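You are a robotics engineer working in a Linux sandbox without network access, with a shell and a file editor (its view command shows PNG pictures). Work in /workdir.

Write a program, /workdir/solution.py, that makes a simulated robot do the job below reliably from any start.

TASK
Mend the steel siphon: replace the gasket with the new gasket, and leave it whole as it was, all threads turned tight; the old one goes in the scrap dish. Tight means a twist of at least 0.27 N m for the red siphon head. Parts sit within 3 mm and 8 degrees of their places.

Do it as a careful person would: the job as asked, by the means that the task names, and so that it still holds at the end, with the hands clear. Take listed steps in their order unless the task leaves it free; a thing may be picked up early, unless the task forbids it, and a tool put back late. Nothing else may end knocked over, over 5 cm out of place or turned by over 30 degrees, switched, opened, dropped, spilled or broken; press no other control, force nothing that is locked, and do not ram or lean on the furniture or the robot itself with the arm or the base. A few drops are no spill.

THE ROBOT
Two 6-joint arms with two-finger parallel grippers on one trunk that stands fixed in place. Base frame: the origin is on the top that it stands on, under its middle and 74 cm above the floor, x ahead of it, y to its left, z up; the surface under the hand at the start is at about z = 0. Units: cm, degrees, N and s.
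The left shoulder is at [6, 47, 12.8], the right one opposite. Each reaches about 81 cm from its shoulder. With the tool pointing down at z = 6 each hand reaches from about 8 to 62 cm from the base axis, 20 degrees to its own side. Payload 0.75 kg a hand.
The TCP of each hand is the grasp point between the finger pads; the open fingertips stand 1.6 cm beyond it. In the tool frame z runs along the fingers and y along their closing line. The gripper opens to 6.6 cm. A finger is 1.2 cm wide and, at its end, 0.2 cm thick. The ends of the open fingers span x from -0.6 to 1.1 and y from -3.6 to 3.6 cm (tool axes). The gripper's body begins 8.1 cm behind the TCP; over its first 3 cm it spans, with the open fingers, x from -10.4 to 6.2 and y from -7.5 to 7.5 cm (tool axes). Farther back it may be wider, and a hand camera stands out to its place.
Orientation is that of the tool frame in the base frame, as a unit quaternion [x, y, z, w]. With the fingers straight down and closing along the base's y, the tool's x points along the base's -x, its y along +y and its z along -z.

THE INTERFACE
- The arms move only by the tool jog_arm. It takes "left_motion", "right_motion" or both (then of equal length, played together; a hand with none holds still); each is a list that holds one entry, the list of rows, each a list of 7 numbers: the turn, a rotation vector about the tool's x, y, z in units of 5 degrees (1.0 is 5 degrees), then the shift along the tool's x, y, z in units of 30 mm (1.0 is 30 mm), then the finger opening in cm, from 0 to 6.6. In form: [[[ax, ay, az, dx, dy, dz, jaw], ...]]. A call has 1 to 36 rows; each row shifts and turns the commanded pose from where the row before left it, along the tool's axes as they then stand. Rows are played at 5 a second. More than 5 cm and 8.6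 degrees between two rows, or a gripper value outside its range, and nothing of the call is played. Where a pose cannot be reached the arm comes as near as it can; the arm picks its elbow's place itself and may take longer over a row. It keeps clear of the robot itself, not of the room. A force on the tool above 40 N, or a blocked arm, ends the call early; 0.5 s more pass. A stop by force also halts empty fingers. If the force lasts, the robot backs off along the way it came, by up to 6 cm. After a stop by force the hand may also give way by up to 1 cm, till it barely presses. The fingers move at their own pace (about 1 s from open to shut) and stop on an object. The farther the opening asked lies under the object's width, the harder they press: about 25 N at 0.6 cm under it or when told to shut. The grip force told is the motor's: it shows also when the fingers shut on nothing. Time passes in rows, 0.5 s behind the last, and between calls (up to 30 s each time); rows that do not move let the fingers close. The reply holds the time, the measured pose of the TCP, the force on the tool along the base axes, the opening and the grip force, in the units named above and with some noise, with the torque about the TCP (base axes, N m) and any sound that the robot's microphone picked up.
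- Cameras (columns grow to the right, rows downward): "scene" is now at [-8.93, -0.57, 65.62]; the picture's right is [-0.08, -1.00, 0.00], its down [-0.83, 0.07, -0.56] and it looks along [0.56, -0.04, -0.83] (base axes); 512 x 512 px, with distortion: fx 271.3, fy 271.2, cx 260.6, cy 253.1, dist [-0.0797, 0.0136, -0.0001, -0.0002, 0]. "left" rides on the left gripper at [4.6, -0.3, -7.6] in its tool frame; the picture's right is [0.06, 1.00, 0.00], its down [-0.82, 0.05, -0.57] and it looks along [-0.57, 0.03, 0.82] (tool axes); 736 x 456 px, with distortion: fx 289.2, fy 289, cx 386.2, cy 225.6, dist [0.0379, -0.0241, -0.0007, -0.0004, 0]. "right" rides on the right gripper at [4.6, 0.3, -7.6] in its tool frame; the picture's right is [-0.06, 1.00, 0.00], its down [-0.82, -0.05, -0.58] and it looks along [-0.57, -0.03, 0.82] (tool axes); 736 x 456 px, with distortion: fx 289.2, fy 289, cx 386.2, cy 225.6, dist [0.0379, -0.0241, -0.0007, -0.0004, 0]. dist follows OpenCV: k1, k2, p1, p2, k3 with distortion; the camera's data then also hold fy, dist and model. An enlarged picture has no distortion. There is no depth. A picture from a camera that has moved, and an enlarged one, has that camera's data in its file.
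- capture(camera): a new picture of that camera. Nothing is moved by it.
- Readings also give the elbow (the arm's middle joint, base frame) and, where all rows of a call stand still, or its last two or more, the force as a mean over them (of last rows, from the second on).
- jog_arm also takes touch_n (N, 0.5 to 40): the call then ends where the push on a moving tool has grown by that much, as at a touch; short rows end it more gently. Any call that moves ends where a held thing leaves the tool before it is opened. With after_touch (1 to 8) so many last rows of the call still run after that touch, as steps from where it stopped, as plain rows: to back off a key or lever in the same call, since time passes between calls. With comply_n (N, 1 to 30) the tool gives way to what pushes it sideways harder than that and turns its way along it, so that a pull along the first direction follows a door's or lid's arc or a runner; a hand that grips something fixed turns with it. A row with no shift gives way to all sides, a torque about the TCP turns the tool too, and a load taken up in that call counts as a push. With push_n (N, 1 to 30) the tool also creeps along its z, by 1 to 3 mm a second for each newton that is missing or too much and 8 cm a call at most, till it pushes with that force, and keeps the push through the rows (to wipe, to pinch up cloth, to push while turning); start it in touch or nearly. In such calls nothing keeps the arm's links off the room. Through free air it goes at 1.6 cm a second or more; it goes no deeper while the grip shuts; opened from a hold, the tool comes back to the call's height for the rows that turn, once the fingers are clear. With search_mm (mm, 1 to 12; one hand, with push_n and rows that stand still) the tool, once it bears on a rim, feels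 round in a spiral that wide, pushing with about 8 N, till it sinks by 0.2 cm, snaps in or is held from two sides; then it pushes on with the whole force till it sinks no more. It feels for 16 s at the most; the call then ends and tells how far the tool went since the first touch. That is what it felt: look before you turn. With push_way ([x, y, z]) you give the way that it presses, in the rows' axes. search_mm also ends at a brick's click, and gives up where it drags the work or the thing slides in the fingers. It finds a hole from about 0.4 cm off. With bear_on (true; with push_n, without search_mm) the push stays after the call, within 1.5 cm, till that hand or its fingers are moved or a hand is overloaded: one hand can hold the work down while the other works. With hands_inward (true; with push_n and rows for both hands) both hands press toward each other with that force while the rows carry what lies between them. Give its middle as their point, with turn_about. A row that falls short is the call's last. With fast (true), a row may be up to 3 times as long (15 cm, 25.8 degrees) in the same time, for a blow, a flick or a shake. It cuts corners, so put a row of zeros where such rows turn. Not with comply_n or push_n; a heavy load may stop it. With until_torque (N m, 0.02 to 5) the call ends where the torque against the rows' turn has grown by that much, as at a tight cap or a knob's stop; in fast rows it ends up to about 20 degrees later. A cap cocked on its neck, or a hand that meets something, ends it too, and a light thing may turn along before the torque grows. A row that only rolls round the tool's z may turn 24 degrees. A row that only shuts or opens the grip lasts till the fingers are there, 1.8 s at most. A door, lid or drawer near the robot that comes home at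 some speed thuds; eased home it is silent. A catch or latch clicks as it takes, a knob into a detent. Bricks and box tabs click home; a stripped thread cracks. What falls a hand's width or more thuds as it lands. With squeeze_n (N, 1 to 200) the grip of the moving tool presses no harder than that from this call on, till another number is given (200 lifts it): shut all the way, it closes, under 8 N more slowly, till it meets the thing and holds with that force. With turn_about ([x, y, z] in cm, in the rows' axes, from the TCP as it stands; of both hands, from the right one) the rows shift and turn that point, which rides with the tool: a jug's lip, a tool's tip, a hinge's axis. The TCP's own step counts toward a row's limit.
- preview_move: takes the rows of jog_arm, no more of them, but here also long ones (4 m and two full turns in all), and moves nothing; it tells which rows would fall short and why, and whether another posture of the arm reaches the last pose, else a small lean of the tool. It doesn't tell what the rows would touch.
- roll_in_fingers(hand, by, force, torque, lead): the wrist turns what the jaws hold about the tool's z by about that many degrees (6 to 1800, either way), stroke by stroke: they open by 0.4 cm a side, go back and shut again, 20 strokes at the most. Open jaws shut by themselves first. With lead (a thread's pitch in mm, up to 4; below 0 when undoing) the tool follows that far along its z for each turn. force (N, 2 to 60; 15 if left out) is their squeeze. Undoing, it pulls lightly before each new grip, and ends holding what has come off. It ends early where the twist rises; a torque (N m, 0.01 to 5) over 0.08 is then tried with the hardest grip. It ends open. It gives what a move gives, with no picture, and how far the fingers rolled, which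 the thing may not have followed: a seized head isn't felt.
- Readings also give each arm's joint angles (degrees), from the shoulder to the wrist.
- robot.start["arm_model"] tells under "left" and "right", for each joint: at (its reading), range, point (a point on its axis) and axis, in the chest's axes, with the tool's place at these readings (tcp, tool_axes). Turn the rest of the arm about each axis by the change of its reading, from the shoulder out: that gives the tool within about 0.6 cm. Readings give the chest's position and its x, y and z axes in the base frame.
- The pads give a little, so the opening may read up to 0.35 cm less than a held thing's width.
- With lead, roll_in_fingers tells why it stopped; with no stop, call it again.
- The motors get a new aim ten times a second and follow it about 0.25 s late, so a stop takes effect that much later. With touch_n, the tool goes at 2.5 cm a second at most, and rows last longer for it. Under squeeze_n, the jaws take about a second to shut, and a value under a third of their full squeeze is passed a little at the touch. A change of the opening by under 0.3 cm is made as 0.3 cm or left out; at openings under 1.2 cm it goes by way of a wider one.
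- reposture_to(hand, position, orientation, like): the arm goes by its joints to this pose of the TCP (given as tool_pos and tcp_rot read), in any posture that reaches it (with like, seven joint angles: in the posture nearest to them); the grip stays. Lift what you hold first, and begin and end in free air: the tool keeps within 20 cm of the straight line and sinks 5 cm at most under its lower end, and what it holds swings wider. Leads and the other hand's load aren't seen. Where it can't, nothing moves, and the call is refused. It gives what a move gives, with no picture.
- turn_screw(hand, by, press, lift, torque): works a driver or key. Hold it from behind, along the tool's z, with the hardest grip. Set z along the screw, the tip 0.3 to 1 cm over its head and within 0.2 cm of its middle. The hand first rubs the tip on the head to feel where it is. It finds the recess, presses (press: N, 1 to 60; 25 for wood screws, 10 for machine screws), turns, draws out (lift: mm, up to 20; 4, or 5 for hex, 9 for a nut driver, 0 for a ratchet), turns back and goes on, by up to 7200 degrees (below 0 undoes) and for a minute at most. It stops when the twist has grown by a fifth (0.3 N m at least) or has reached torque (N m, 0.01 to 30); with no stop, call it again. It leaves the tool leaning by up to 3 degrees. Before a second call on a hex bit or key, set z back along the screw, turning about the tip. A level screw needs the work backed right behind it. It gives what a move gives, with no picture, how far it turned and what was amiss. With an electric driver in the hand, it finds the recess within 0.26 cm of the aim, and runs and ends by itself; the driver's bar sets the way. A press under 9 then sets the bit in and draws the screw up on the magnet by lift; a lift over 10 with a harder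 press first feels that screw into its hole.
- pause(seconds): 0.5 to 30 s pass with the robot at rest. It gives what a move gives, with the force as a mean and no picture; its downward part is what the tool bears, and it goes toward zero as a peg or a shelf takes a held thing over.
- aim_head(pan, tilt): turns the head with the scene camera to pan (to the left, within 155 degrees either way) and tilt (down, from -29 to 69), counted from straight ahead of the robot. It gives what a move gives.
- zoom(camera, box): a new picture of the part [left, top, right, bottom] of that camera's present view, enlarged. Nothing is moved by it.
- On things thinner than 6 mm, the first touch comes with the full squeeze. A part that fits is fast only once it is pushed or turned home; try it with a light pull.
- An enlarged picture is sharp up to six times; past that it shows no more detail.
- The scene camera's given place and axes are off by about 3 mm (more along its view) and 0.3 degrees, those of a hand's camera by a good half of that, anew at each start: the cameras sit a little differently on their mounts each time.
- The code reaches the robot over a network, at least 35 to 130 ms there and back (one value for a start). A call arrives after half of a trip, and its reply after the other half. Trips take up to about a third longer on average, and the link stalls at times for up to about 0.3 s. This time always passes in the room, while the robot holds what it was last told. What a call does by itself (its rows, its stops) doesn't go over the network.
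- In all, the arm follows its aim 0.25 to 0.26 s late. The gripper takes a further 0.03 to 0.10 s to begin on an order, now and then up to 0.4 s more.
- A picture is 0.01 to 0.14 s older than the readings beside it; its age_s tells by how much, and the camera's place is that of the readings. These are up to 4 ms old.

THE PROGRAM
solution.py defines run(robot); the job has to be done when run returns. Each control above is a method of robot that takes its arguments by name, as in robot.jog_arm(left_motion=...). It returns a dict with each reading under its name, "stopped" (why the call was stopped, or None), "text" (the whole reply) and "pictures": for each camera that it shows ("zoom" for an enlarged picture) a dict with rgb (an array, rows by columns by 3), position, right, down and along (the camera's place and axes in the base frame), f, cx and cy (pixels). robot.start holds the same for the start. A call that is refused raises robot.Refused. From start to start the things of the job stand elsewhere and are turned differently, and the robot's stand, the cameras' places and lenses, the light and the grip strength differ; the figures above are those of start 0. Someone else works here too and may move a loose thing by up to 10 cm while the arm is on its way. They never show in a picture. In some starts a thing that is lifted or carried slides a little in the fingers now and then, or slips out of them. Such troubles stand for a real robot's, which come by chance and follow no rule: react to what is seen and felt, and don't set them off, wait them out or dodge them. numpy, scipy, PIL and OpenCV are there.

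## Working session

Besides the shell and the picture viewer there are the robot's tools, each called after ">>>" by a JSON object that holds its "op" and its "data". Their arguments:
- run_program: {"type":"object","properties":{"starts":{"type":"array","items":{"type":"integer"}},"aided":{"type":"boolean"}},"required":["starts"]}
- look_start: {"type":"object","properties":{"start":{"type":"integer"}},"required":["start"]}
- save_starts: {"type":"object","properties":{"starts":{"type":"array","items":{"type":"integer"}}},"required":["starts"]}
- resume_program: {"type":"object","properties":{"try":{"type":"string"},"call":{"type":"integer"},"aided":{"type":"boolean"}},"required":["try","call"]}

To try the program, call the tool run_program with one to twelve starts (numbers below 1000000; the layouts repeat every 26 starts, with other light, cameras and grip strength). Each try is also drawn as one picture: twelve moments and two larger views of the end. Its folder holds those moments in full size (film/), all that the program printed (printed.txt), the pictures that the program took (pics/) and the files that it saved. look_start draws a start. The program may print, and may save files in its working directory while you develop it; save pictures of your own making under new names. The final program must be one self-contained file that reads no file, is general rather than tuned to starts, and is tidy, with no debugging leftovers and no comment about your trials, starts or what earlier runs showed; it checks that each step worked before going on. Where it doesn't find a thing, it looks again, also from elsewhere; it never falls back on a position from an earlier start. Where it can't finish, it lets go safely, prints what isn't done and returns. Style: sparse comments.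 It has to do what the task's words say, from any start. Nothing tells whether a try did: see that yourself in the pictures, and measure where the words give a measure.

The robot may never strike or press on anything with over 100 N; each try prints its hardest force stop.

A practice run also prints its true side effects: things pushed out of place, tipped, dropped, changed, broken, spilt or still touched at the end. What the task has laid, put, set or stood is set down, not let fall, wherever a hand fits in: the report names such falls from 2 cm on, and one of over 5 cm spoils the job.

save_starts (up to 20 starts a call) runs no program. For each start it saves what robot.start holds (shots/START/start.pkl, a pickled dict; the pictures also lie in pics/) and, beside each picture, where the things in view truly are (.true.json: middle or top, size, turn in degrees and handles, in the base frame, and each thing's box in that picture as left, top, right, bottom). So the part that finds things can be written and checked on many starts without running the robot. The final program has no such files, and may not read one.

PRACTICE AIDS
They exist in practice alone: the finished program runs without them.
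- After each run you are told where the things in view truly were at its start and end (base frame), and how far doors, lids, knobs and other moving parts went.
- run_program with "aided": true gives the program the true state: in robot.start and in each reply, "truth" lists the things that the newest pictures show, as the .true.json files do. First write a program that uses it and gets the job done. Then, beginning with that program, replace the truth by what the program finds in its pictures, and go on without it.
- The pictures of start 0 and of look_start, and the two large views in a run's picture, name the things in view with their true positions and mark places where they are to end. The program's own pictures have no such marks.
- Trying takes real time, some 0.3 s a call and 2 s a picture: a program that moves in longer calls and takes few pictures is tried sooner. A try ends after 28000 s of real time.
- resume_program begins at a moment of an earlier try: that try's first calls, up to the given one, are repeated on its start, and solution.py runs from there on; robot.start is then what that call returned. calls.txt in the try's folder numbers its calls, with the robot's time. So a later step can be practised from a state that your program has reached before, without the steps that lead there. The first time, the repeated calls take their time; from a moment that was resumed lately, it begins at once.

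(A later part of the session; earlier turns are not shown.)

```bash
cd /workdir; md5sum solution.py dev/final_052.py; wc -l src/*.py; cat src/e_job.py
```

```text
cfee0633df7477dc9823583f9313ee93  solution.py
cfee0633df7477dc9823583f9313ee93  dev/final_052.py
  400 src/a_arm.py
  359 src/b_vis.py
  100 src/c_shapes.py
  312 src/d_world.py
  680 src/e_job.py
 1851 total


PINCH = np.array([0.33, 0, 1.3])  # the place on the pads that takes a gasket's flange
CONE, SKIRT = 5.0, 2.8  # heights of the grips on the head, for turning and for carrying
FIRM, TIGHT = 0.3, 0.5  # N m beyond the drag of the free thread; a weak grip slips between the two
ON_THREAD = (0, 0, 0.1, 0, 0, 10)
IN_NECK = (0.03, 0.03, 0.1, 0, 0, 0)
ASKEW = (0.1, 0.1, 0.3, 6, 6, 0)
GASKET_IN_HAND = (0.25, 0.05, 0.25, 3, 5, 0)
TUBE_IN_HAND = (0.2, 0.05, 0.2, 0, 4, 2)
HEAD_IN_HAND = (0.2, 0.05, 0.3, 1, 3, 4)
ALL_ROUND = np.outer(sorted(range(-168, 181, 12), key=abs), np.eye(6)[5])
SLID = np.outer([0, 0.4, 0.8, -0.4, 1.3, -0.8], np.eye(6)[2])
HANGING = [[4.5 * np.sin(swing), 0, slide + 4.5 * np.cos(swing) - 4.5, 0, np.degrees(swing), 0]
           for slide, swing in ((2.2, 0), (3, 0), (3.8, 0), (3.5, 0.4), (3.5, -0.4), (3.5, 0.8), (3.5, -0.8))]
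HEAD_SHIFTED = np.vstack([SLID, ALL_ROUND[1:7], HANGING])  # the ways in which the head may move in the fingers
ASLANT = (-47, -50, -44)  # degrees from plumb of a hand that takes a fallen head to stand it up
NARROW, SOFT = 5.2, 18  # the opening (cm) and the squeeze (N) for a gasket


class Job(World):
    def __init__(self, robot):
        super().__init__(robot)
        self.undone, self.off_centre, self.drag = 0.0, 0.0, []
        self.label = self.first_label = self.missed = None
        self.mark = self.first_mark = None  # how the tight head is turned against the bottle's label

    def steps(self):
        return [('finding the parts', self.survey), ('taking the head off', self.take_head_off),
                ('lifting the dip tube out', self.lift_tube), ('taking the old gasket out', self.take_old_gasket),
                ('fitting the new gasket', self.fit_new_gasket), ('putting the dip tube back', self.return_tube),
                ('putting the head on', self.put_head_on), ('tightening the head', self.tighten),
                ('putting the old gasket in the dish', self.scrap_old_gasket)]

    def survey(self):
        for arm in self.arms:
            arm.reposture(arm.q)
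            arm.calibrate_camera()
        for arm in self.arms:
            self.rest(arm)
        self.link.call('aim_head', pan=8, tilt=60)
        self.head.put(self.bottle, UP * HEAD_TIGHT)
        view = self.overview()
        for thing in (self.bottle, self.head, self.dish, self.stand, self.new):
            if not self.spot(thing, view) and thing is not self.stand:
                self.find(thing)
        self.map_table(view)

    # Taking and setting down

    def grasp_pose(self, thing, R):
        if thing.tip:
            return thing.p + (2.15 - 0.4 * R[:, 0] @ thing.R[:, 2]) * thing.R[:, 2], R
        if thing is self.head:
            return thing.at + UP * SKIRT, R
        return thing.at + UP * ((0.9 if thing.on else 1.05) + 0.4 * norm(R[:2, 2])) - R @ PINCH, R

    def plan_grasp(self, arm, thing, ignored=()):
        """The best posture for a grasp, from ever wider choices."""
        if thing.tip == 180:
            choices = [(thing.yaw + np.array([-90, 90]), tilts, 0.8) for tilts in ((-40, 40), (-30, 30, -50, 50))]
        elif thing.tip:
            axis = heading(thing.R[:, 2])
            choices = [([axis], ASLANT, 0.8), ([axis, axis + 180], range(-30, 31, 10), 0.8),
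                       (axis + np.array([-10, 0, 10, 170, 180, 190]), range(-40, 41, 5), 0.25)]
        elif thing is self.head:
            # Only one way round lets the wrist set the head on the bottle as it stood.
            side = 180 * (abs(wrap(self.first_mark + self.label - arm.azimuth(self.bottle.p))) > 90)
            across, tilts = thing.yaw + side + np.array([0, -12, 12, -24, 24]), range(-20, 21, 5)
            choices = [(across[:1], [0], 0.8), (across, [0], 0.8), (across, tilts, 0.25), (across + 180, tilts, 0.25)]
        elif thing.on:
            choices = [(range(0, 360, 15), [0], 0.8), (range(0, 360, 5), [0], 0.25)]
        else:
            choices = [(range(0, 360, 15), range(-30, 31, 15), 0.8), (range(0, 360, 5), range(-35, 36, 5), 0.25)]
        for azimuths, tilts, least in choices:
            poses = [self.grasp_pose(thing, tool_axes(azimuth, 90 - tilt)) for azimuth in azimuths for tilt in tilts]
            with suppress(Miss):
                return self.plan(arm, poses, (thing, *ignored), self.opening(thing), least=least)
        raise Miss(f'the {arm.side} hand cannot get at the {thing.name}')

    def opening(self, thing):
        return OPEN if thing is self.head or thing.on else NARROW

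    def grasp(self, arm, thing, ignored=()):
        """Comes down on a thing, measuring it twice on the way, and shuts the fingers on it."""
        big = thing is self.head
        q = self.plan_grasp(arm, thing, ignored)
        R, planned = arm.chain.pose(q)[1], thing.at
        arm.grip(self.opening(thing))
        self.travel(arm, arm.backed(q, 10 if big else 6))
        for distance, reach in ((8 if big else 2.5, 3), (0, 1)):
            arm.settle(0.1)
            yaw = thing.yaw
            if big:
                self.gauge([arm.look()], {thing: thing.play(LOOSE)}, reach, 0.7, ALL_ROUND)
            else:
                spread = thing.play(LOOSE) if thing.on is None else ASKEW if thing.p[2] > SEAT + 0.3 else IN_NECK
                self.gauge([arm.look()], {thing: spread}, reach, 0.45)
            if norm(thing.at - planned) > 2.5 or abs(wrap(thing.yaw - yaw)) > 20:
                raise Miss(f'the {thing.name} has been moved')
            p, R = self.grasp_pose(thing, turn(UP * (thing.yaw - yaw)) @ R)
            arm.line(p - distance * R[:, 2], R, speed=5)
        arm.settle()
        if thing.on:
            self.feel_for_flange(arm)
        self.shut(arm, thing, 200 if big else SOFT)
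        arm.hold(thing)
        if not big:
            thing.squash = np.diag([1, arm.gap / 3.7, 1])

    @staticmethod
    def feel_for_flange(arm):
        """For a deep pinch the fingers begin on the steel neck, and creep up until rubber gives between them."""
        for _ in range(5):
            arm.grip(0, SOFT)
            if arm.gap < 3.4:
                break
            arm.grip(NARROW)
            arm.step(UP * 0.2, speed=2)
            arm.settle()

    @staticmethod
    def shut(arm, thing, squeeze=200):
        arm.grip(0, squeeze)
        if not -0.6 < arm.gap - thing.width < 0.3:
            gap = arm.gap
            arm.release()
            arm.back(3)
            raise Miss(f'the fingers shut to {gap:.1f} cm, not on the {thing.name}')

    def locate(self, thing):
        """Makes sure of a thing's place; one that a grasp has just missed is sought all over the table."""
        seen = self.look_round()
        if thing is self.missed or thing not in seen:
            self.missed = None
            self.find(thing)

    def retrieve(self, thing, height):
        """Looks for the head or the tube when it has slipped: first on the bottle, then on the table."""
        if thing.p is None:
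            self.rest(self.right if thing is self.tube else self.left)
            self.look_round()
            thing.put(self.bottle, UP * height)
            if not self.spot(thing, self.overview(self.bottle.p + UP * 12, 14)):
                thing.on = thing.p = None
                if thing is self.tube:
                    raise Miss('the dip tube is neither in the hand nor in the bottle')
                self.find(thing)

    def trace(self, gasket):
        """Looks whether a gasket that has slipped or been put in is in the neck; if not, it is sought on the table."""
        if gasket.p is None or gasket.on is self.bottle:
            self.rest(self.left)
            self.look_round()
            if self.neck_empty():
                gasket.on = gasket.p = None
                self.find(gasket)
            elif gasket.p is None:
                gasket.put(self.bottle, UP * (SEAT + 0.4))

    def pick(self, arm, thing):
        if arm.held is not thing:
            self.locate(thing)
            if thing.tip:
                self.stand_head_up()
            self.lift(arm, thing)

    def lift(self, arm, thing):
        self.missed = thing
        self.grasp(arm, thing)
        self.missed = None
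        arm.back(6)

    def gets_at(self, arm, thing):
        with suppress(Miss):
            self.plan_grasp(arm, thing)
            return True
        return False

    def stand_head_up(self):
        """A fallen head is taken aslant from its top end, so that the hand still points down when it stands again."""
        head = self.head
        for _ in range(4):
            arm = self.left if self.gets_at(self.left, head) else self.right
            self.lift(arm, head)
            head.tip = min(STANCES[1:3], key=lambda tip: turn([tip, 0, 0])[2] @ head.R[2])
            if head.R[2, 2] < -0.5 and head.R[0, 2] < 0:
                head.tip = 0
            self.park(arm, [self.left])
            self.rest(arm)
            self.locate(head)
            if not head.tip:
                return
        raise Miss('the head does not stand upright')

    def lay_down(self, arm, by_sight):
        """Lays a fallen head where the left hand can take it aslant."""
        lying = copy(self.head)
        for place in self.free_places(arm, [self.left], 13):
            for yaw in self.left.azimuth(place) + np.sign(lying.tip) * 90 + np.arange(-90, 91, 30):
                lying.lay(place, yaw, lying.tip)
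                grasp = self.grasp_pose(lying, tool_axes(heading(lying.R[:, 2]), 90 - ASLANT[0]))
                try:
                    self.plan(self.left, [grasp], [self.head], least=1.2)
                    q = self.plan_carry(arm, lying.p, [yaw])
                except Miss:
                    continue
                self.tried.append(place)
                return self.set_down(arm, lying.p, q, by_sight)
        raise Miss('there is no free place for the head')

    def plan_carry(self, arm, place, yaws=range(0, 360, 15), **options):
        return self.plan(arm, [arm.carrying(place, yaw) for yaw in yaws], **options)

    @staticmethod
    def yaw_at(arm, q):
        """How the held thing is turned at the true joint angles q."""
        return heading(arm.chain.pose(q)[1] @ arm.held.R[:, 0])

    @staticmethod
    def check_upright(thing):
        if thing.frame()[1][2] @ thing.resting(0)[2] < 0.92:
            raise Miss(f'the {thing.name} has swung in the fingers')

    def set_down(self, arm, place, q, by_sight=True):
        thing, yaw = arm.held, self.yaw_at(arm, q)
        self.travel(arm, arm.backed(q, 6))
        arm.settle(0.1)
        if by_sight:
            spread, guesses = (HEAD_IN_HAND, HEAD_SHIFTED) if thing is self.head else (GASKET_IN_HAND, SLID)
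            view = arm.look()
            self.gauge([view, self.overview(place)], {thing: spread}, 1, 0.5, guesses)
            self.check_upright(thing)
            if self.over_dish(place):
                self.gauge([view], {self.dish: self.dish.play(LOOSE)}, 1.5, 0.45)
                if norm((self.dish.p - place) * FLAT) > 2:
                    raise Miss('the dish has been moved')
            arm.line(*arm.carrying(place + UP * 1.2, yaw), speed=5)
        if not arm.lower(place[2]):
            raise Miss(f'the {thing.name} met nothing to stand on')
        thing.put(None, thing.at * FLAT + UP * place[2], thing.yaw, thing.tip)
        arm.release()
        arm.back(8)

    def park(self, arm, takers, by_sight=True):
        """Sets the held thing down where the takers can get it again, or else at least this hand."""
        thing = arm.held
        self.look_round()
        if thing.tip:
            return self.lay_down(arm, by_sight)
        for least, hands in ((1.5, takers), (0.8, takers), (0.8, [arm])):
            for place in self.free_places(arm, hands, 13 if thing is self.head else 9):
                standing = copy(thing)
                standing.put(None, place)
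                grasps = [self.grasp_pose(standing, tool_axes(azimuth)) for azimuth in range(0, 360, 15)]
                try:
                    q = self.plan_carry(arm, place, least=least)
                    for taker in set(hands) - {arm}:
                        self.plan(taker, grasps, (arm, thing))
                except Miss:
                    continue
                self.tried.append(place)
                return self.set_down(arm, place, q, by_sight)
        raise Miss(f'there is no free place for the {thing.name}')

    # The thread

    def gauge_head(self, way):
        """Measures from above how far the head is undone; gives the hand's heading that leaves most to turn that way."""
        arm, head = self.left, self.head
        head.p = UP * np.clip(HEAD_TIGHT + PITCH * self.undone / 360, HEAD_TIGHT, HEAD_LOOSE)
        azimuth = arm.azimuth(head.at)
        for reach in (4, 1.5) if arm.doubt()[0] > 0.2 * MISREADING[0] else (1.5,):
            facing = azimuth + way * (wrap(way * (head.yaw - azimuth) + 35, 180) - 35)
            p = head.at + UP * 11.5
            self.travel(arm, self.plan(arm, [(p, arm.leaned(p, tool_axes(facing)))]))
            arm.settle(0.1)
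            self.gauge([arm.look()], {head: ON_THREAD}, reach, 0.7, ALL_ROUND)
        self.label = self.label_heading()
        if self.mark is None:
            self.align_scene()
            self.first_label = self.label
            self.mark = self.first_mark = head.yaw - self.label
        self.undone += wrap(head.yaw - self.label - self.mark - self.undone)
        return facing + wrap(head.yaw - facing, 180)

    def seize_head(self, way, height):
        """Grips the head across its lever for turning it that way (1 undoes); gives how far the wrist can then turn."""
        arm, head = self.left, self.head
        facing = self.gauge_head(way)
        R = tool_axes(facing)
        for above in (8.5, height):
            p = head.at + UP * above + R[:, 0] * self.off_centre * (way > 0)
            arm.line(p, arm.leaned(p, R), speed=6)
        arm.settle()
        self.shut(arm, head)
        return 100 - way * wrap(facing - arm.azimuth(head.at))

    def turn_head(self, degrees):
        self.left.roll(degrees)
        self.head.R = turn(UP * degrees) @ self.head.R
        self.undone += degrees

    def leave_head(self):
        self.left.press(0)
        self.left.release()
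        self.left.back(6.5)

    def take_head_off(self):
        """The bottle stands loose, so the hand presses it on the table whenever it turns the head."""
        arm, head = self.left, self.head
        self.look_round()
        self.retrieve(head, HEAD_LOOSE)
        if head.on is self.bottle:
            for _ in range(12):
                if self.undone > THREAD + 5:
                    break
                stroke = min(self.seize_head(1, CONE), THREAD + 15 - self.undone)
< truncated lines 328-334 >
....leave_head()
            self.seize_head(1, SKIRT)
            start = arm.at[2]
            arm.step(UP * 0.3, speed=2)
            self.turn_head(15)
            arm.step(UP * 0.9, speed=2, rest=2)
            free = arm.at[2] > start + 0.6
            if free:
                arm.step(UP * 1.5, speed=2)
            if not free or self.bottle_lifted():
                arm.step(UP * (start - arm.goal[0][2]), speed=2)
                self.leave_head()
                self.undone -= 360
                raise Miss('the head is still on its thread')
            head.p = head.p + UP * (arm.at[2] - start)
            arm.hold(head)
            if self.tube.p is None:
                self.tube.put(self.bottle, UP * FLANGE)
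                self.old.put(self.bottle, UP * SEAT)
            arm.back(7, speed=4)
        if arm.held:
            self.park(arm, [arm])
        self.rest(arm)
        self.locate(head)

    def put_head_on(self):
        """The thread takes where the head is set down, so it is set down turned as it stood when tight."""
        arm, head = self.left, self.head
        if head.p is None:
            self.retrieve(head, HEAD_LOOSE)
            self.mark, self.undone = head.yaw - self.label, THREAD
        if head.on is self.bottle:
            return
        for holder in self.arms:
            if holder.held:
                # A grasp that has failed once is taken anew at a freer place.
                self.park(holder, [arm])
                self.rest(holder)
        self.go(self.right, self.folded(self.right, True))
        self.locate(self.bottle)
        self.label = self.label_heading()
        self.pick(arm, head)
        if head.at[1] < self.bottle.p[1] + 5:
            self.rest(arm)  # makes way for the right hand, whose camera watches the fit
        self.go_level(*self.level_pose(15, 23.5))
        yaw, between = self.first_mark + self.label, self.bottle.p + UP * (FLANGE + 3.2)
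        q = self.plan_carry(arm, self.bottle.p + UP * HEAD_LOOSE, [yaw], ignored=(self.bottle, self.tube, self.new))
        self.travel(arm, arm.raised(q, FLANGE + 9))
        for height in (FLANGE + 5.2, FLANGE + 2.0, FLANGE + 1.3):
            arm.settle()
            views = [arm.look(), self.closeup(self.right, between, 7), self.overview(between, 9)]
            self.gauge(views, {head: HEAD_IN_HAND, self.tube: IN_NECK}, 1.2, 0.55, HEAD_SHIFTED)
            self.check_upright(head)
            arm.line(*arm.carrying(self.tube.at * FLAT + UP * height, yaw), speed=3)
        arm.settle()
        self.sink_head(yaw)
        self.right.back(7)
        stroke = 100 + (arm.aim + arm.offsets)[5]
        poses = [arm.carrying(self.bottle.p + UP * HEAD_LOOSE, yaw - stroke * k / 3) for k in (1, 2, 3)]
        self.mark, self.undone, arm.held = yaw - self.label, THREAD - stroke, None
        head.put(self.bottle, UP * HEAD_LOOSE, yaw - stroke)
        for pose in poses:
            arm.line(*pose)
        self.leave_head()

    def sink_head(self, yaw):
        """Feels the head's way past the edges of the tube's flange and of the gasket, and presses it on the thread."""
        arm, axis = self.left, self.tube.at * FLAT
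        for height in (FLANGE + 0.3, FLANGE - 0.6):
            arm.line(*arm.carrying(axis + UP * height, yaw), speed=2, rest=2)
            if arm.lag() > 0.25:
                arm.stir(0.3)
        arm.line(*arm.carrying(axis + UP * HEAD_LOOSE, yaw), speed=2, rest=2)
        if arm.lag() < 1.4:
            arm.press(9)
        if arm.lag() > 0.6:
            arm.press(0)
            arm.back(7, speed=4)
            raise Miss('the head did not go over the dip tube')

    def screw_home(self):
        """Turns the head stroke by stroke until the twist has risen well beyond the drag of the free thread."""
        arm = self.left
        for _ in range(12):
            stroke = self.seize_head(-1, CONE)
            arm.press(20 if self.undone < stroke + 40 else 14)
            twist, firm = 0.0, 0
            while stroke > 1 and firm < 4:
                degrees = min(stroke, 4 if twist > 0.12 else np.clip(self.undone - 35, 6, 65))
                self.turn_head(-degrees)
                stroke -= degrees
                if self.undone > 60 or not self.drag:
                    self.drag.append(arm.twist())
                twist = arm.twist() - np.median(self.drag)
                firm += 4 if twist > TIGHT else twist > FIRM
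            self.leave_head()
            if firm >= 4:
                break
        else:
            raise Miss('the head did not come tight')
        self.gauge_head(-1)

    def turn_bottle(self, degrees):
        """With its weight eased, the bottle turns along with its tight head."""
        way = 1 if degrees > 0 else -1
        stroke = self.seize_head(way, CONE)
        self.left.press(-3)
        self.turn_head(way * min(abs(degrees), stroke))
        self.leave_head()

    def tighten(self):
        self.rest(self.right)
        self.look_round()
        self.screw_home()
        if self.undone > 100:
            self.take_head_off()
            self.put_head_on()
            raise Miss('the head jammed on its thread and was put on anew')
        drift = wrap(self.label - self.first_label)
        if abs(drift) > 18:
            self.turn_bottle(-drift)
        if abs(drift) > 18 or self.undone > 5:
            self.screw_home()
        self.rest(self.left)

    # The dip tube, with its valve and spring

    def closeup(self, arm, point, radius):
        return arm.look(arm.camera.carried(*arm.frame()).box(point, radius))

    def level_pose(self, short, height):
        """The right hand level, pointing at the bottle's axis from that far off."""
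        R = tool_axes(self.right.azimuth(self.bottle.p) + 25, 15, 180)
        return self.bottle.p + UP * height - short * R[:, 2], R

    def go_level(self, p, R):
        q = self.right.chain.posture(p, R, LEVEL_WRIST)
        if q is None:
            raise Miss('the right hand cannot reach the bottle')
        self.go(self.right, q)

    def lift_tube(self):
        arm, tube = self.right, self.tube
        self.retrieve(tube, FLANGE)
        if arm.held is not tube:
            self.look_round()
            arm.grip(OPEN)
            self.go_level(*self.level_pose(9, FLANGE + 1))
            for short, reach in ((4, 4), (0.5, 1)):
                arm.settle(0.1)
                self.gauge([arm.look()], {tube: IN_NECK}, reach)
                arm.line(*self.level_pose(short, FLANGE + 0.75), speed=4)
            arm.settle()
            self.shut(arm, tube)
            arm.hold(tube)
            arm.step(UP * 1.5, speed=3)
        arm.step(UP * (FLANGE + 17.5 - tube.at[2]), speed=5)
        self.gauge([arm.look(), self.overview(self.bottle.p + UP * 25)], {tube: TUBE_IN_HAND, self.old: IN_NECK}, least=0.4)
        arm.swing(arm.aim - 40 * np.eye(6)[0], speed=15)

    def hover_tube(self):
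        """Brings the tube's lower end over the bottle's mouth; gives how the tube is turned there."""
        arm = self.right
        yaw = heading(self.level_pose(0, 0)[1] @ self.tube.R[:, 0])
        q = arm.chain.posture(*arm.carrying(self.bottle.p + UP * (FLANGE + 17.5), yaw), LEVEL_WRIST)
        if q is None:
            raise Miss('the right hand cannot reach the bottle')
        arm.swing(q - arm.offsets, speed=15)
        arm.settle()
        return yaw

    def return_tube(self):
        arm, tube = self.right, self.tube
        self.rest(self.left)
        self.retrieve(tube, FLANGE)
        if tube.on is self.bottle:
            return
        self.look_round()
        gasket = {thing: IN_NECK for thing in (self.old, self.new) if thing.on is self.bottle and not self.neck_empty()}
        yaw = self.hover_tube()
        for attempt in range(5):
            views = [arm.look(), self.overview(self.bottle.p + UP * 26, 12)]
            self.gauge(views, {tube: TUBE_IN_HAND, **gasket}, 1.0 if attempt == 0 else 0, 0.45)
            p, R = tube.frame()
            if attempt and norm((p - 15 * R[:, 2] - self.bottle.p) * FLAT) < 0.1:
                break
            arm.line(*arm.carrying(self.bottle.p + UP * (FLANGE + 15.5), yaw), speed=3)
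            arm.settle()
        self.sink_tube(yaw)
        self.gauge([arm.look()], {tube: (0.05, 0.05, 0.4, 0, 0, 0)})

    def sink_tube(self, yaw):
        """Feels for the hole with the tube's end, and lets the tube down into it."""
        arm = self.right
        arm.line(*arm.carrying(self.bottle.p + UP * (FLANGE + 14.5), yaw), speed=2, rest=1)
        for radius in (0.35, 0.6, 0.9):
            if arm.lag() > 0.1:
                arm.stir(radius)
        for depth in (1.1, 2.5):
            arm.line(*arm.carrying(self.bottle.p + UP * (FLANGE + 15 - depth), yaw), speed=2, rest=1)
            if arm.lag() > 0.4:
                arm.step(UP * (depth + 2), speed=3)
                raise Miss('the dip tube missed the hole')
        arm.line(*arm.carrying(self.bottle.p + UP * (FLANGE + 1), yaw), speed=4)
        arm.lower(FLANGE)
        self.tube.put(self.bottle, UP * FLANGE)
        arm.release()
        arm.back(6)

    # The gaskets

    def take_old_gasket(self):
        arm, old = self.left, self.old
        self.trace(old)
        if old.on is self.bottle:
            self.grasp(arm, old, [self.bottle])
            start, pull = arm.at[2], 2.0
            for _ in range(24):
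                # The gasket is worked out with a pull that stays under the bottle's weight.
                arm.press(-pull)
                arm.wiggle(16)
                rise = arm.at[2] - start
                if rise > 0.85:
                    arm.step(UP * 2, speed=3)
                    break
                pull += np.clip(0.7 * (arm.told('ft_force')[2] + 4.5), -4, 2) + 2 * (rise > 0.5)
            arm.press(0)
            if rise <= 0.85 or self.bottle_lifted():
                arm.step(UP * (start + 0.3 - arm.goal[0][2]), speed=2)
                old.put(self.bottle, UP * SEAT)
                arm.release()
                raise Miss('the old gasket did not come out')
            arm.back(4)
        if arm.held:
            self.park(arm, self.arms)

    def fit_new_gasket(self):
        arm, new = self.left, self.new
        self.trace(new)
        if new.on is not self.bottle:
            self.pick(arm, new)
            rim = self.bottle.p + UP * RIM
            q = self.plan_carry(arm, rim + UP, gap=arm.gap, watched=rim)
            yaw = self.yaw_at(arm, q)
            aside = -2.5 * unit((arm.chain.pose(q)[1] @ arm.camera.p + 0.01 * arm.chain.pose(q)[1][:, 0]) * FLAT)
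            self.travel(arm, arm.chain.solve(*arm.carrying(rim + 2.5 * UP + aside, yaw), q))
            for reach, height in ((2.5, 0.7), (0, 0.3)):
                arm.settle()
                views = [arm.look(), self.overview(rim - 7 * UP, 13)]
                self.gauge(views, {new: GASKET_IN_HAND, self.bottle: self.bottle.play(STEADY)}, reach, 0.45)
                arm.line(*arm.carrying(self.bottle.p + UP * (RIM + height), yaw), speed=3)
            arm.settle()
            arm.line(*arm.carrying(self.bottle.p + UP * (SEAT - 0.1), yaw), speed=1.5)
            arm.wiggle(8)
            new.put(self.bottle, UP * (SEAT + 0.2))
            arm.release()
            arm.back(4)
        self.seat(new)

    def seat(self, gasket):
        """Presses a gasket home with the fingertips."""
        arm = self.left
        R = arm.chain.pose(self.plan_grasp(arm, gasket, [self.bottle]))[1]
        top = lambda height: self.bottle.p + UP * (FLANGE + height) - R @ [0.3, 0, 1.67]
        self.travel(arm, arm.chain.posture(top(3), R))
        arm.settle(0.1)
        self.gauge([arm.look()], {gasket: ASKEW})
        arm.grip(2.2)
        arm.line(top(0.9), R, speed=4)
        arm.settle()
        arm.line(top(0), R, speed=2)
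        for newtons in range(10, 27, 4):
            arm.press(newtons)
            if norm(arm.told('ft_force')) > 29:
                break
        arm.press(0)
        arm.back(3)
        arm.grip(OPEN)
        gasket.put(self.bottle, UP * SEAT)
        self.gauge([arm.look(), self.overview(self.bottle.p + UP * 11, 13)], {gasket: (0.03, 0.03, 0.3, 2, 2, 0)})
        if gasket.p[2] > SEAT + 0.3:
            raise Miss('the new gasket is not home')

    def scrap_old_gasket(self):
        arm, old = self.right, self.old
        self.locate(self.dish)
        if arm.held is not old:
            self.pass_over(old)
        self.pick(arm, old)
        place = self.dish.p + UP * DISH_FLOOR
        self.set_down(arm, place, self.plan_carry(arm, place))
        self.rest(arm)
        if all(norm((patch - place) * FLAT) > 2.5 for patch in self.overview(place, 10).blobs(*old.patch)):
            raise Miss('the old gasket is not in the dish')

    def pass_over(self, thing):
        """Has the left hand bring a thing nearer if the right hand cannot get at it."""
        if not self.left.held:
            self.locate(thing)
            if self.gets_at(self.right, thing):
                return
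        self.pick(self.left, thing)
        self.park(self.left, self.arms)
        self.rest(self.left)

    # Trouble

    def recover(self):
        """Frees the hands of whatever they were working on, and brings them into open air."""
        for arm in self.arms:
            with suppress(Miss):
                if arm.load.any():
                    arm.press(0)
                if not arm.held and arm.gap < OPEN - 0.3:
                    arm.release()
                    arm.back(4)
                arm.line(*arm.chain.pose(arm.raised(arm.aim + arm.offsets, self.travel_height(arm))), speed=6)
            with suppress(Miss):
                arm.reposture(arm.q)
            arm.gauged_at = None
        for arm in self.arms:
            with suppress(Miss):
                if not arm.held:
                    self.rest(arm)

    def give_up(self):
        """Puts down what the hands still hold, in the end by feel alone."""
        for by_sight in (True, True, False, False):
            for arm in self.arms:
                if arm.held:
                    with suppress(Miss):
                        if arm.held is not self.tube:
                            self.park(arm, [arm], by_sight)
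                        elif by_sight:
                            self.return_tube()
                        else:
                            self.sink_tube(self.hover_tube())
                    self.recover()


def run(robot):
    job = Job(robot)
    steps = job.steps()
    for done, (name, step) in enumerate(steps):
        for _ in range(6):
            try:
                step()
                break
            except Miss as miss:
                print(f'While {name}: {miss}.')
                job.recover()
        else:
            job.give_up()
            print('Not done:', ', '.join(name for name, _ in steps[done:]) + '.')
            return
    print('The gasket is replaced, the head is tight and the old gasket is in the dish.')
```

```bash
cd /workdir; cat src/a_arm.py
```

```text
"""Replaces the gasket of a soda siphon.

The left hand unscrews the head and changes the gaskets while the right hand holds the dip tube with its valve and
spring. The motors' readings are some degrees off, so every grasp and fit is measured in pictures first.
"""
from contextlib import suppress
from copy import copy
from itertools import product

import cv2
import numpy as np
from scipy.spatial import ConvexHull, KDTree
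from scipy.spatial.transform import Rotation

UP = np.array([0.0, 0.0, 1.0])
FLAT = np.array([1.0, 1.0, 0.0])
EYE = np.eye(3)
OPEN = 6.6
STIFFNESS = np.array([0.75, 3.5, 3.0, 0.7, 0.65, 0.4])  # N m per degree of each joint
MISREADING = np.array([0.6, 0.7, 0.8, 2.0, 2.0, 3.0])  # degrees that each joint's reading may be off


class Miss(Exception):
    """A step did not work."""


def norm(v):
    return float(np.linalg.norm(v))


def unit(v):
    return np.asarray(v, float) / norm(v)


def wrap(angle, period=360):
    return (angle + period / 2) % period - period / 2


def turn(degrees):
    return cv2.Rodrigues(np.radians(np.asarray(degrees, float)))[0]


def turn_of(R):
    return np.degrees(Rotation.from_matrix(R).as_rotvec())


def heading(v):
    return float(np.degrees(np.arctan2(v[1], v[0])))


def toward(azimuth):
    return turn(UP * azimuth)[:, 0]


def tool_axes(azimuth, pitch=90, roll=0):
    """Fingers toward `azimuth` and `pitch` below level; with no roll the camera is underneath or behind."""
    return turn(UP * azimuth) @ turn([0, 90 + pitch, 0]) @ turn(UP * roll)


class Chain:
    """The kinematics of an arm's six joints."""

    def __init__(self, model, chest):
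        self.live = [i for i, axis in enumerate(model['axis']) if norm(axis) > 0.5]
        self.home, self.limits, points, axes = (np.array(model[k], float)[self.live] for k in ('at', 'range', 'point', 'axis'))
        self.points = points + chest
        self.axes = axes / np.linalg.norm(axes, axis=1, keepdims=True)
        self.tcp = np.array(model['tcp'], float) + chest
        self.R = Rotation.from_matrix(np.array(model['tool_axes'], float).T).as_matrix()
        self.shoulder = self.points[1]
        self.upper, self.fore = norm(self.points[2] - self.points[1]), norm(self.points[4] - self.points[2])
        self.hand = norm(self.tcp - self.points[4])

    def links(self, q):
        """The tool's pose, and a point and the direction of each joint's axis."""
        R, t, points, axes = EYE, np.zeros(3), [], []
        for point, axis, angle in zip(self.points, self.axes, q - self.home):
            points.append(R @ point + t)
            axes.append(R @ axis)
            R = R @ turn(axis * angle)
            t = points[-1] - R @ point
        return R @ self.tcp + t, R @ self.R, np.array(points), np.array(axes)

    def pose(self, q):
        return self.links(q)[:2]

    def solve(self, p, R, q):
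        q = np.array(q, float)
        for _ in range(60):
            at, axes_now, points, axes = self.links(q)
            error = np.r_[p - at, 20 * np.radians(turn_of(R @ axes_now.T))]
            if norm(error) < 0.005:
                break
            J = np.vstack([np.cross(axes, at - points).T, 20 * axes.T])
            step = np.degrees(np.linalg.solve(J.T @ J + 0.5 * np.eye(6), J.T @ error))
            q = np.clip(q + step * min(1.0, 20 / max(np.abs(step).max(), 1e-9)), *self.limits.T)
        return q

    def posture(self, p, R, wrist=(0, 70)):
        """Joint angles for a pose, with the forearm's roll and the wrist's bend near `wrist`; None if out of reach."""
        q = np.array([heading(p - self.shoulder) * np.sign(self.axes[0, 2]), 0, 100, *wrist, 0])
        _, axes_now, _, axes = self.links(q)
        q[5] = np.clip(heading(axes_now.T @ R[:, 0]) * np.sign(axes[5] @ axes_now[:, 2]), -170, 170)
        q = self.solve(p, R, q)
        at, axes_now = self.pose(q)
        room = min((q - self.limits[:, 0]).min(), (self.limits[:, 1] - q).min())
        return q if norm(at - p) + norm(turn_of(R @ axes_now.T)) < 0.2 and room > 5 else None


class Link:
    """Calls the robot and keeps its newest readings."""

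    def __init__(self, robot):
        self.robot, self.state = robot, dict(robot.start)
        self.arms = [Arm(self, side) for side in ('left', 'right')]

    def call(self, control, **arguments):
        try:
            reply = getattr(self.robot, control)(**arguments)
        except self.robot.Refused as refusal:
            raise Miss(f'{control} was refused: {refusal}') from refusal
        self.state.update(reply)
        for arm in self.arms:
            if f'{arm.side}_tool_pos' in reply:
                arm.read()
        return reply

    def picture(self, camera, box=None):
        if box is None:
            return View(self.call('capture', camera=camera)['pictures'][camera])
        return View(self.call('zoom', camera=camera, box=box)['pictures']['zoom'])


class Arm:
    """Moves one arm in true poses, making up for reading errors, sag and joint friction."""

    def __init__(self, link, side):
        self.link, self.side = link, side
        self.chain = Chain(link.state['arm_model'][side], np.array(link.state['chest position'], float))
        self.offsets, self.load, self.way, self.trim = np.zeros((4, 6))
        self.jaw = OPEN
        self.held, self.gauged_at = None, None
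        self.read()
        self.command, self.aim = self.reading(), self.q
        self.mount = self.camera = View(link.state['pictures'][side]).seen_from(*self.command)

    def told(self, name):
        return np.array(self.link.state[f'{self.side}_{name}'], float)

    def reading(self):
        return self.told('tool_pos'), Rotation.from_quat(self.told('tcp_rot')).as_matrix()

    def read(self):
        self.q = self.chain.solve(*self.reading(), self.told('joint angles')[self.chain.live])

    @property
    def gap(self):
        return float(self.told('finger_gap'))

    @property
    def at(self):
        return self.pose(self.q)[0]

    @property
    def goal(self):
        return self.pose(self.aim)

    def pose(self, q):
        return self.chain.pose(q + self.offsets)

    def frame(self, changes=()):
        return self.pose(self.q + (changes[self] if self in changes else 0))

    def adopt(self, change):
        self.offsets, self.gauged_at = self.offsets + change, self.q

    def doubt(self):
        """How far the offsets may be off; that grows with the way from where they were last measured."""
        if self.gauged_at is None:
            return MISREADING
        return MISREADING * min(0.15 + np.abs(self.q - self.gauged_at)[:5].max() / 100, 0.6)

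    def bodies(self, q, gap):
        """The gripper and the links as they stand at the true joint angles q."""
        p, R, points, _ = self.chain.links(q)
        hand = fingers(gap, FINGER_BULK) + [(block, np.zeros(3), EYE) for block in GRIPPER]
        links = []
        for start, end in ((points[1], points[2]), (points[2], points[4])):
            along, across = unit(end - start), unit(np.cross(end - start, UP + 1e-6))
            links.append((LINK, start, np.column_stack([across, np.cross(along, across), along])))
        return [(shape, p + R @ place, R @ axes) for shape, place, axes in hand] + links[::-1]

    def azimuth(self, p):
        return heading(p - self.chain.shoulder)

    def leaned(self, p, R, least=0):
        """R, leaning outward just enough for the arm to reach p."""
        chain = self.chain
        axis = unit(np.cross(p - chain.shoulder, UP))
        for angle in np.arange(least, 45, 0.5):
            tilted = turn(axis * angle) @ R
            if norm(p - chain.hand * tilted[:, 2] - chain.shoulder) < chain.upper + chain.fore - 1.2:
                break
        return tilted

    def shifted(self, q, shift):
        """The true joint angles that shift the tool from where q has it; it leans out before the wrist meets its end."""
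        p, R = self.chain.pose(q)
        for lean in range(0, 45, 3):
            q = self.chain.solve(p + shift, self.leaned(p + shift, R, lean), q)
            if q[4] < self.chain.limits[4, 1] - 5:
                break
        return q

    def raised(self, q, height):
        return self.shifted(q, UP * max(height - self.chain.pose(q)[0][2], 0))

    def backed(self, q, distance):
        return self.shifted(q, -distance * self.chain.pose(q)[1][:, 2])

    def carrying(self, p, yaw):
        """The tool's pose that has the held thing at p as it would rest there, as nearly as the arm's reach allows."""
        R = self.held.resting(yaw) @ self.held.R.T
        R = self.leaned(p - R @ self.held.p, R)
        return p - R @ self.held.p, R

    def lead(self, q):
        """How far the command has to lie beyond q."""
        p, _, points, axes = self.chain.links(q)
        sag = np.zeros(6)
        sag[1:3] = 0.0205 * np.cross(0.75 * points[4] + 0.25 * p - points[1:3], UP) @ axes[1]
        sag[3:5] = 0.011 * axes[3:5] @ np.cross(p - points[4], UP)
        friction = np.array([0.2, 0.15 + 0.5 * abs(sag[1]), 0.4, 0.2, 0.07, 0.12])
        return sag + friction * self.way + self.trim + self.load

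    def play(self, poses, **options):
        rows = []
        for p, R in poses:
            p0, R0 = self.command
            w = turn_of(R0.T @ R)
            n = int(max(norm(p - p0) / 4.5, norm(w) / 8.2)) + 1
            for k in range(n):
                shift = (p - p0) @ R0 @ turn(w * k / n)
                rows.append([*map(float, w / n / 5), *map(float, shift / n / 3), float(self.jaw)])
            self.command = p, R
        for k in range(0, len(rows), 36):
            reply = self.link.call('jog_arm', **{f'{self.side}_motion': [rows[k:k + 36]]}, **options)
            trouble = reply['stopped'] or ('out of reach' in reply['text'] and 'it could not reach its aim')
            if trouble:
                self.aim, self.command = self.q, self.reading()
                self.load[:] = 0
            if self.held and self.gap < self.held.width / 2:
                lost, self.held = self.held, None
                lost.on = lost.p = None
                raise Miss(f'the {lost.name} slipped out of the {self.side} hand')
            if trouble:
                raise Miss(f'the {self.side} arm stopped: {trouble}')

    def follow(self, path, start=None):
        last, poses = self.aim if start is None else start, []
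        for q in path:
            self.way = np.clip(self.way + (q - last) / 0.06, -1, 1)
            poses.append(self.chain.pose(q + self.lead(q)))
            last = q
        self.aim = last
        self.play(poses)

    @staticmethod
    def eased(seconds):
        u = np.linspace(0, 1, int(seconds * 6.25) + 2)[1:]
        return u - 0.25 * np.sin(2 * np.pi * u) / (2 * np.pi)

    def line(self, p, R=None, speed=10.0, rest=0):
        p0, R0 = self.goal
        w = np.zeros(3) if R is None else turn_of(R @ R0.T)
        q, path = self.aim + self.offsets, []
        for s in self.eased(max(norm(p - p0) / speed, norm(w) / 35)):
            q = self.chain.solve(p0 + s * (p - p0), turn(s * w) @ R0, q)
            path.append(q - self.offsets)
        self.follow(path + path[-1:] * rest)

    def back(self, distance, speed=8.0):
        self.line(*self.chain.pose(self.backed(self.aim + self.offsets, distance)), speed=speed)

    def step(self, shift, speed=10.0, rest=0):
        self.line(self.goal[0] + shift, speed=speed, rest=rest)

    def swing(self, q, speed=35.0):
        """Goes by the joints to the readings q."""
        self.follow([self.aim + s * (q - self.aim) for s in self.eased(np.abs(q - self.aim).max() / speed)])

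    def rolled(self, degrees):
        """The aim with the last joint turned, anticlockwise as seen from behind the tool."""
        _, R, _, axes = self.chain.links(self.aim)
        return self.aim - np.eye(6)[5] * degrees * np.sign(axes[5] @ R[:, 2])

    def roll(self, degrees):
        self.swing(self.rolled(degrees), speed=48)

    def wiggle(self, degrees):
        self.follow([self.rolled(degrees * share) for share in (0.5, 1, 1, 0.5, 0, -0.5, -1, -1, -0.5, 0)])

    def stir(self, radius):
        """Goes round in a level spiral, out to that radius and back."""
        (p, R), u = self.goal, np.linspace(0, 1, 33)[1:]
        places = [p + radius * np.sin(np.pi * s) * toward(1080 * s) for s in u]
        self.follow([self.chain.solve(place, R, self.aim + self.offsets) - self.offsets for place in places])

    def twist(self):
        """The torque that resists a clockwise roll."""
        return -float(self.told('moment') @ self.reading()[1][:, 2])

    def settle(self, tolerance=0.05):
        p, R = self.goal
        for corrections in range(4):
            q = self.q
            at, axes = self.pose(q)
            if norm(p - at) > (1.2 if corrections else 2.5):
                self.aim = q
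                self.back(4)
                raise Miss(f'the {self.side} hand is held up')
            if norm(p - at) < tolerance and norm(turn_of(R @ axes.T)) < 8 * tolerance:
                break
            error = self.aim - q
            short = (np.abs(self.way) > 0.9) & (error * self.way > 0)
            self.trim = np.clip(0.9 * self.trim + 0.3 * error * short, -1, 1)
            self.follow([self.aim], start=q)

    def reposture(self, q):
        """Goes to the readings q in one move of the robot's own, which also sets its commanded pose anew."""
        self.way, self.trim, self.load = np.zeros((3, 6))
        q = np.clip(q, *(self.chain.limits + [5, -5]).T)
        p, R = self.chain.pose(q + self.lead(q))
        like = np.zeros(7)
        like[self.chain.live] = q
        self.link.call('reposture_to', hand=self.side, position=p.tolist(),
                       orientation=Rotation.from_matrix(R).as_quat().tolist(), like=like.tolist())
        self.command, self.aim = (p, R), q
        if np.abs(self.q - q).max() > 15:
            self.aim = self.q
            raise Miss(f'the {self.side} arm did not reach its posture')

    def grip(self, jaw, squeeze=200):
        self.jaw = jaw
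        self.play([self.command] * 2, squeeze_n=squeeze)

    def hold(self, thing):
        """Notes that a thing is now between the fingers, which have centred it."""
        (p, R), (origin, axes) = thing.frame(), self.frame()
        if thing.round:
            R = turn(UP * (heading(axes[:, 1]) - 90))
        thing.on, thing.p, thing.R = self, (p - origin) @ axes * [1, 0, 1], axes.T @ R
        self.held = thing

    def release(self, jaw=OPEN):
        self.held = None
        self.grip(jaw)

    def press(self, newtons):
        """Leans on the joints so that the tool pushes down with that force where it stands."""
        p, _, points, axes = self.chain.links(self.aim)
        self.load = np.cross(axes, p - points) @ (-UP * newtons) / 100 / STIFFNESS
        self.follow([self.aim] * 2)

    def lag(self):
        return self.at[2] - self.goal[0][2]

    def lower(self, height):
        """Sinks in small steps until the held thing stands, as it should at about that height; tells whether it does."""
        least = self.lag()
        for _ in range(40):
            self.step(-0.2 * UP, speed=2)
            least, above = min(least, self.lag()), self.held.at[2] - height
            if self.lag() > least + (0.35 if above < 0.4 else 0.7):
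                self.follow([self.q], start=self.q)
                return True
            if above < -1.5:
                break
        return False

    def look(self, box=None):
        """A picture of the hand's camera, placed in the tool's frame."""
        taken = self.link.picture(self.side, box)
        R = taken.R.T @ self.mount.R
        self.q = self.chain.solve(taken.p - R @ self.mount.p, R, self.q)
        view = taken.moved(self.camera.p, self.camera.R)
        view.arm, view.q, view.cover = self, self.q, (copy(view), fingers(self.gap, FINGER_BULK))
        return view

    def placed(self, view, change=0.0):
        return view.carried(*self.pose(view.q + change))

    def calibrate_camera(self):
        """Finds how the camera sits on its mount from where it sees the fingertips."""
        view = self.link.picture(self.side).moved(self.mount.p, self.mount.R)
        tips = fingers(self.gap, FINGER_TIP) + fingers(self.gap, FINGER_ROOT)
        x, agreeing, wanted = fit(lambda x: [(view.shifted(x), tips)], [0.2] * 6, (24, 12, 6, 3))
        if agreeing.sum() < 0.6 * wanted.sum():
            raise Miss(f'the {self.side} camera does not show its fingertips clearly')
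        self.camera = view.shifted(x)
```

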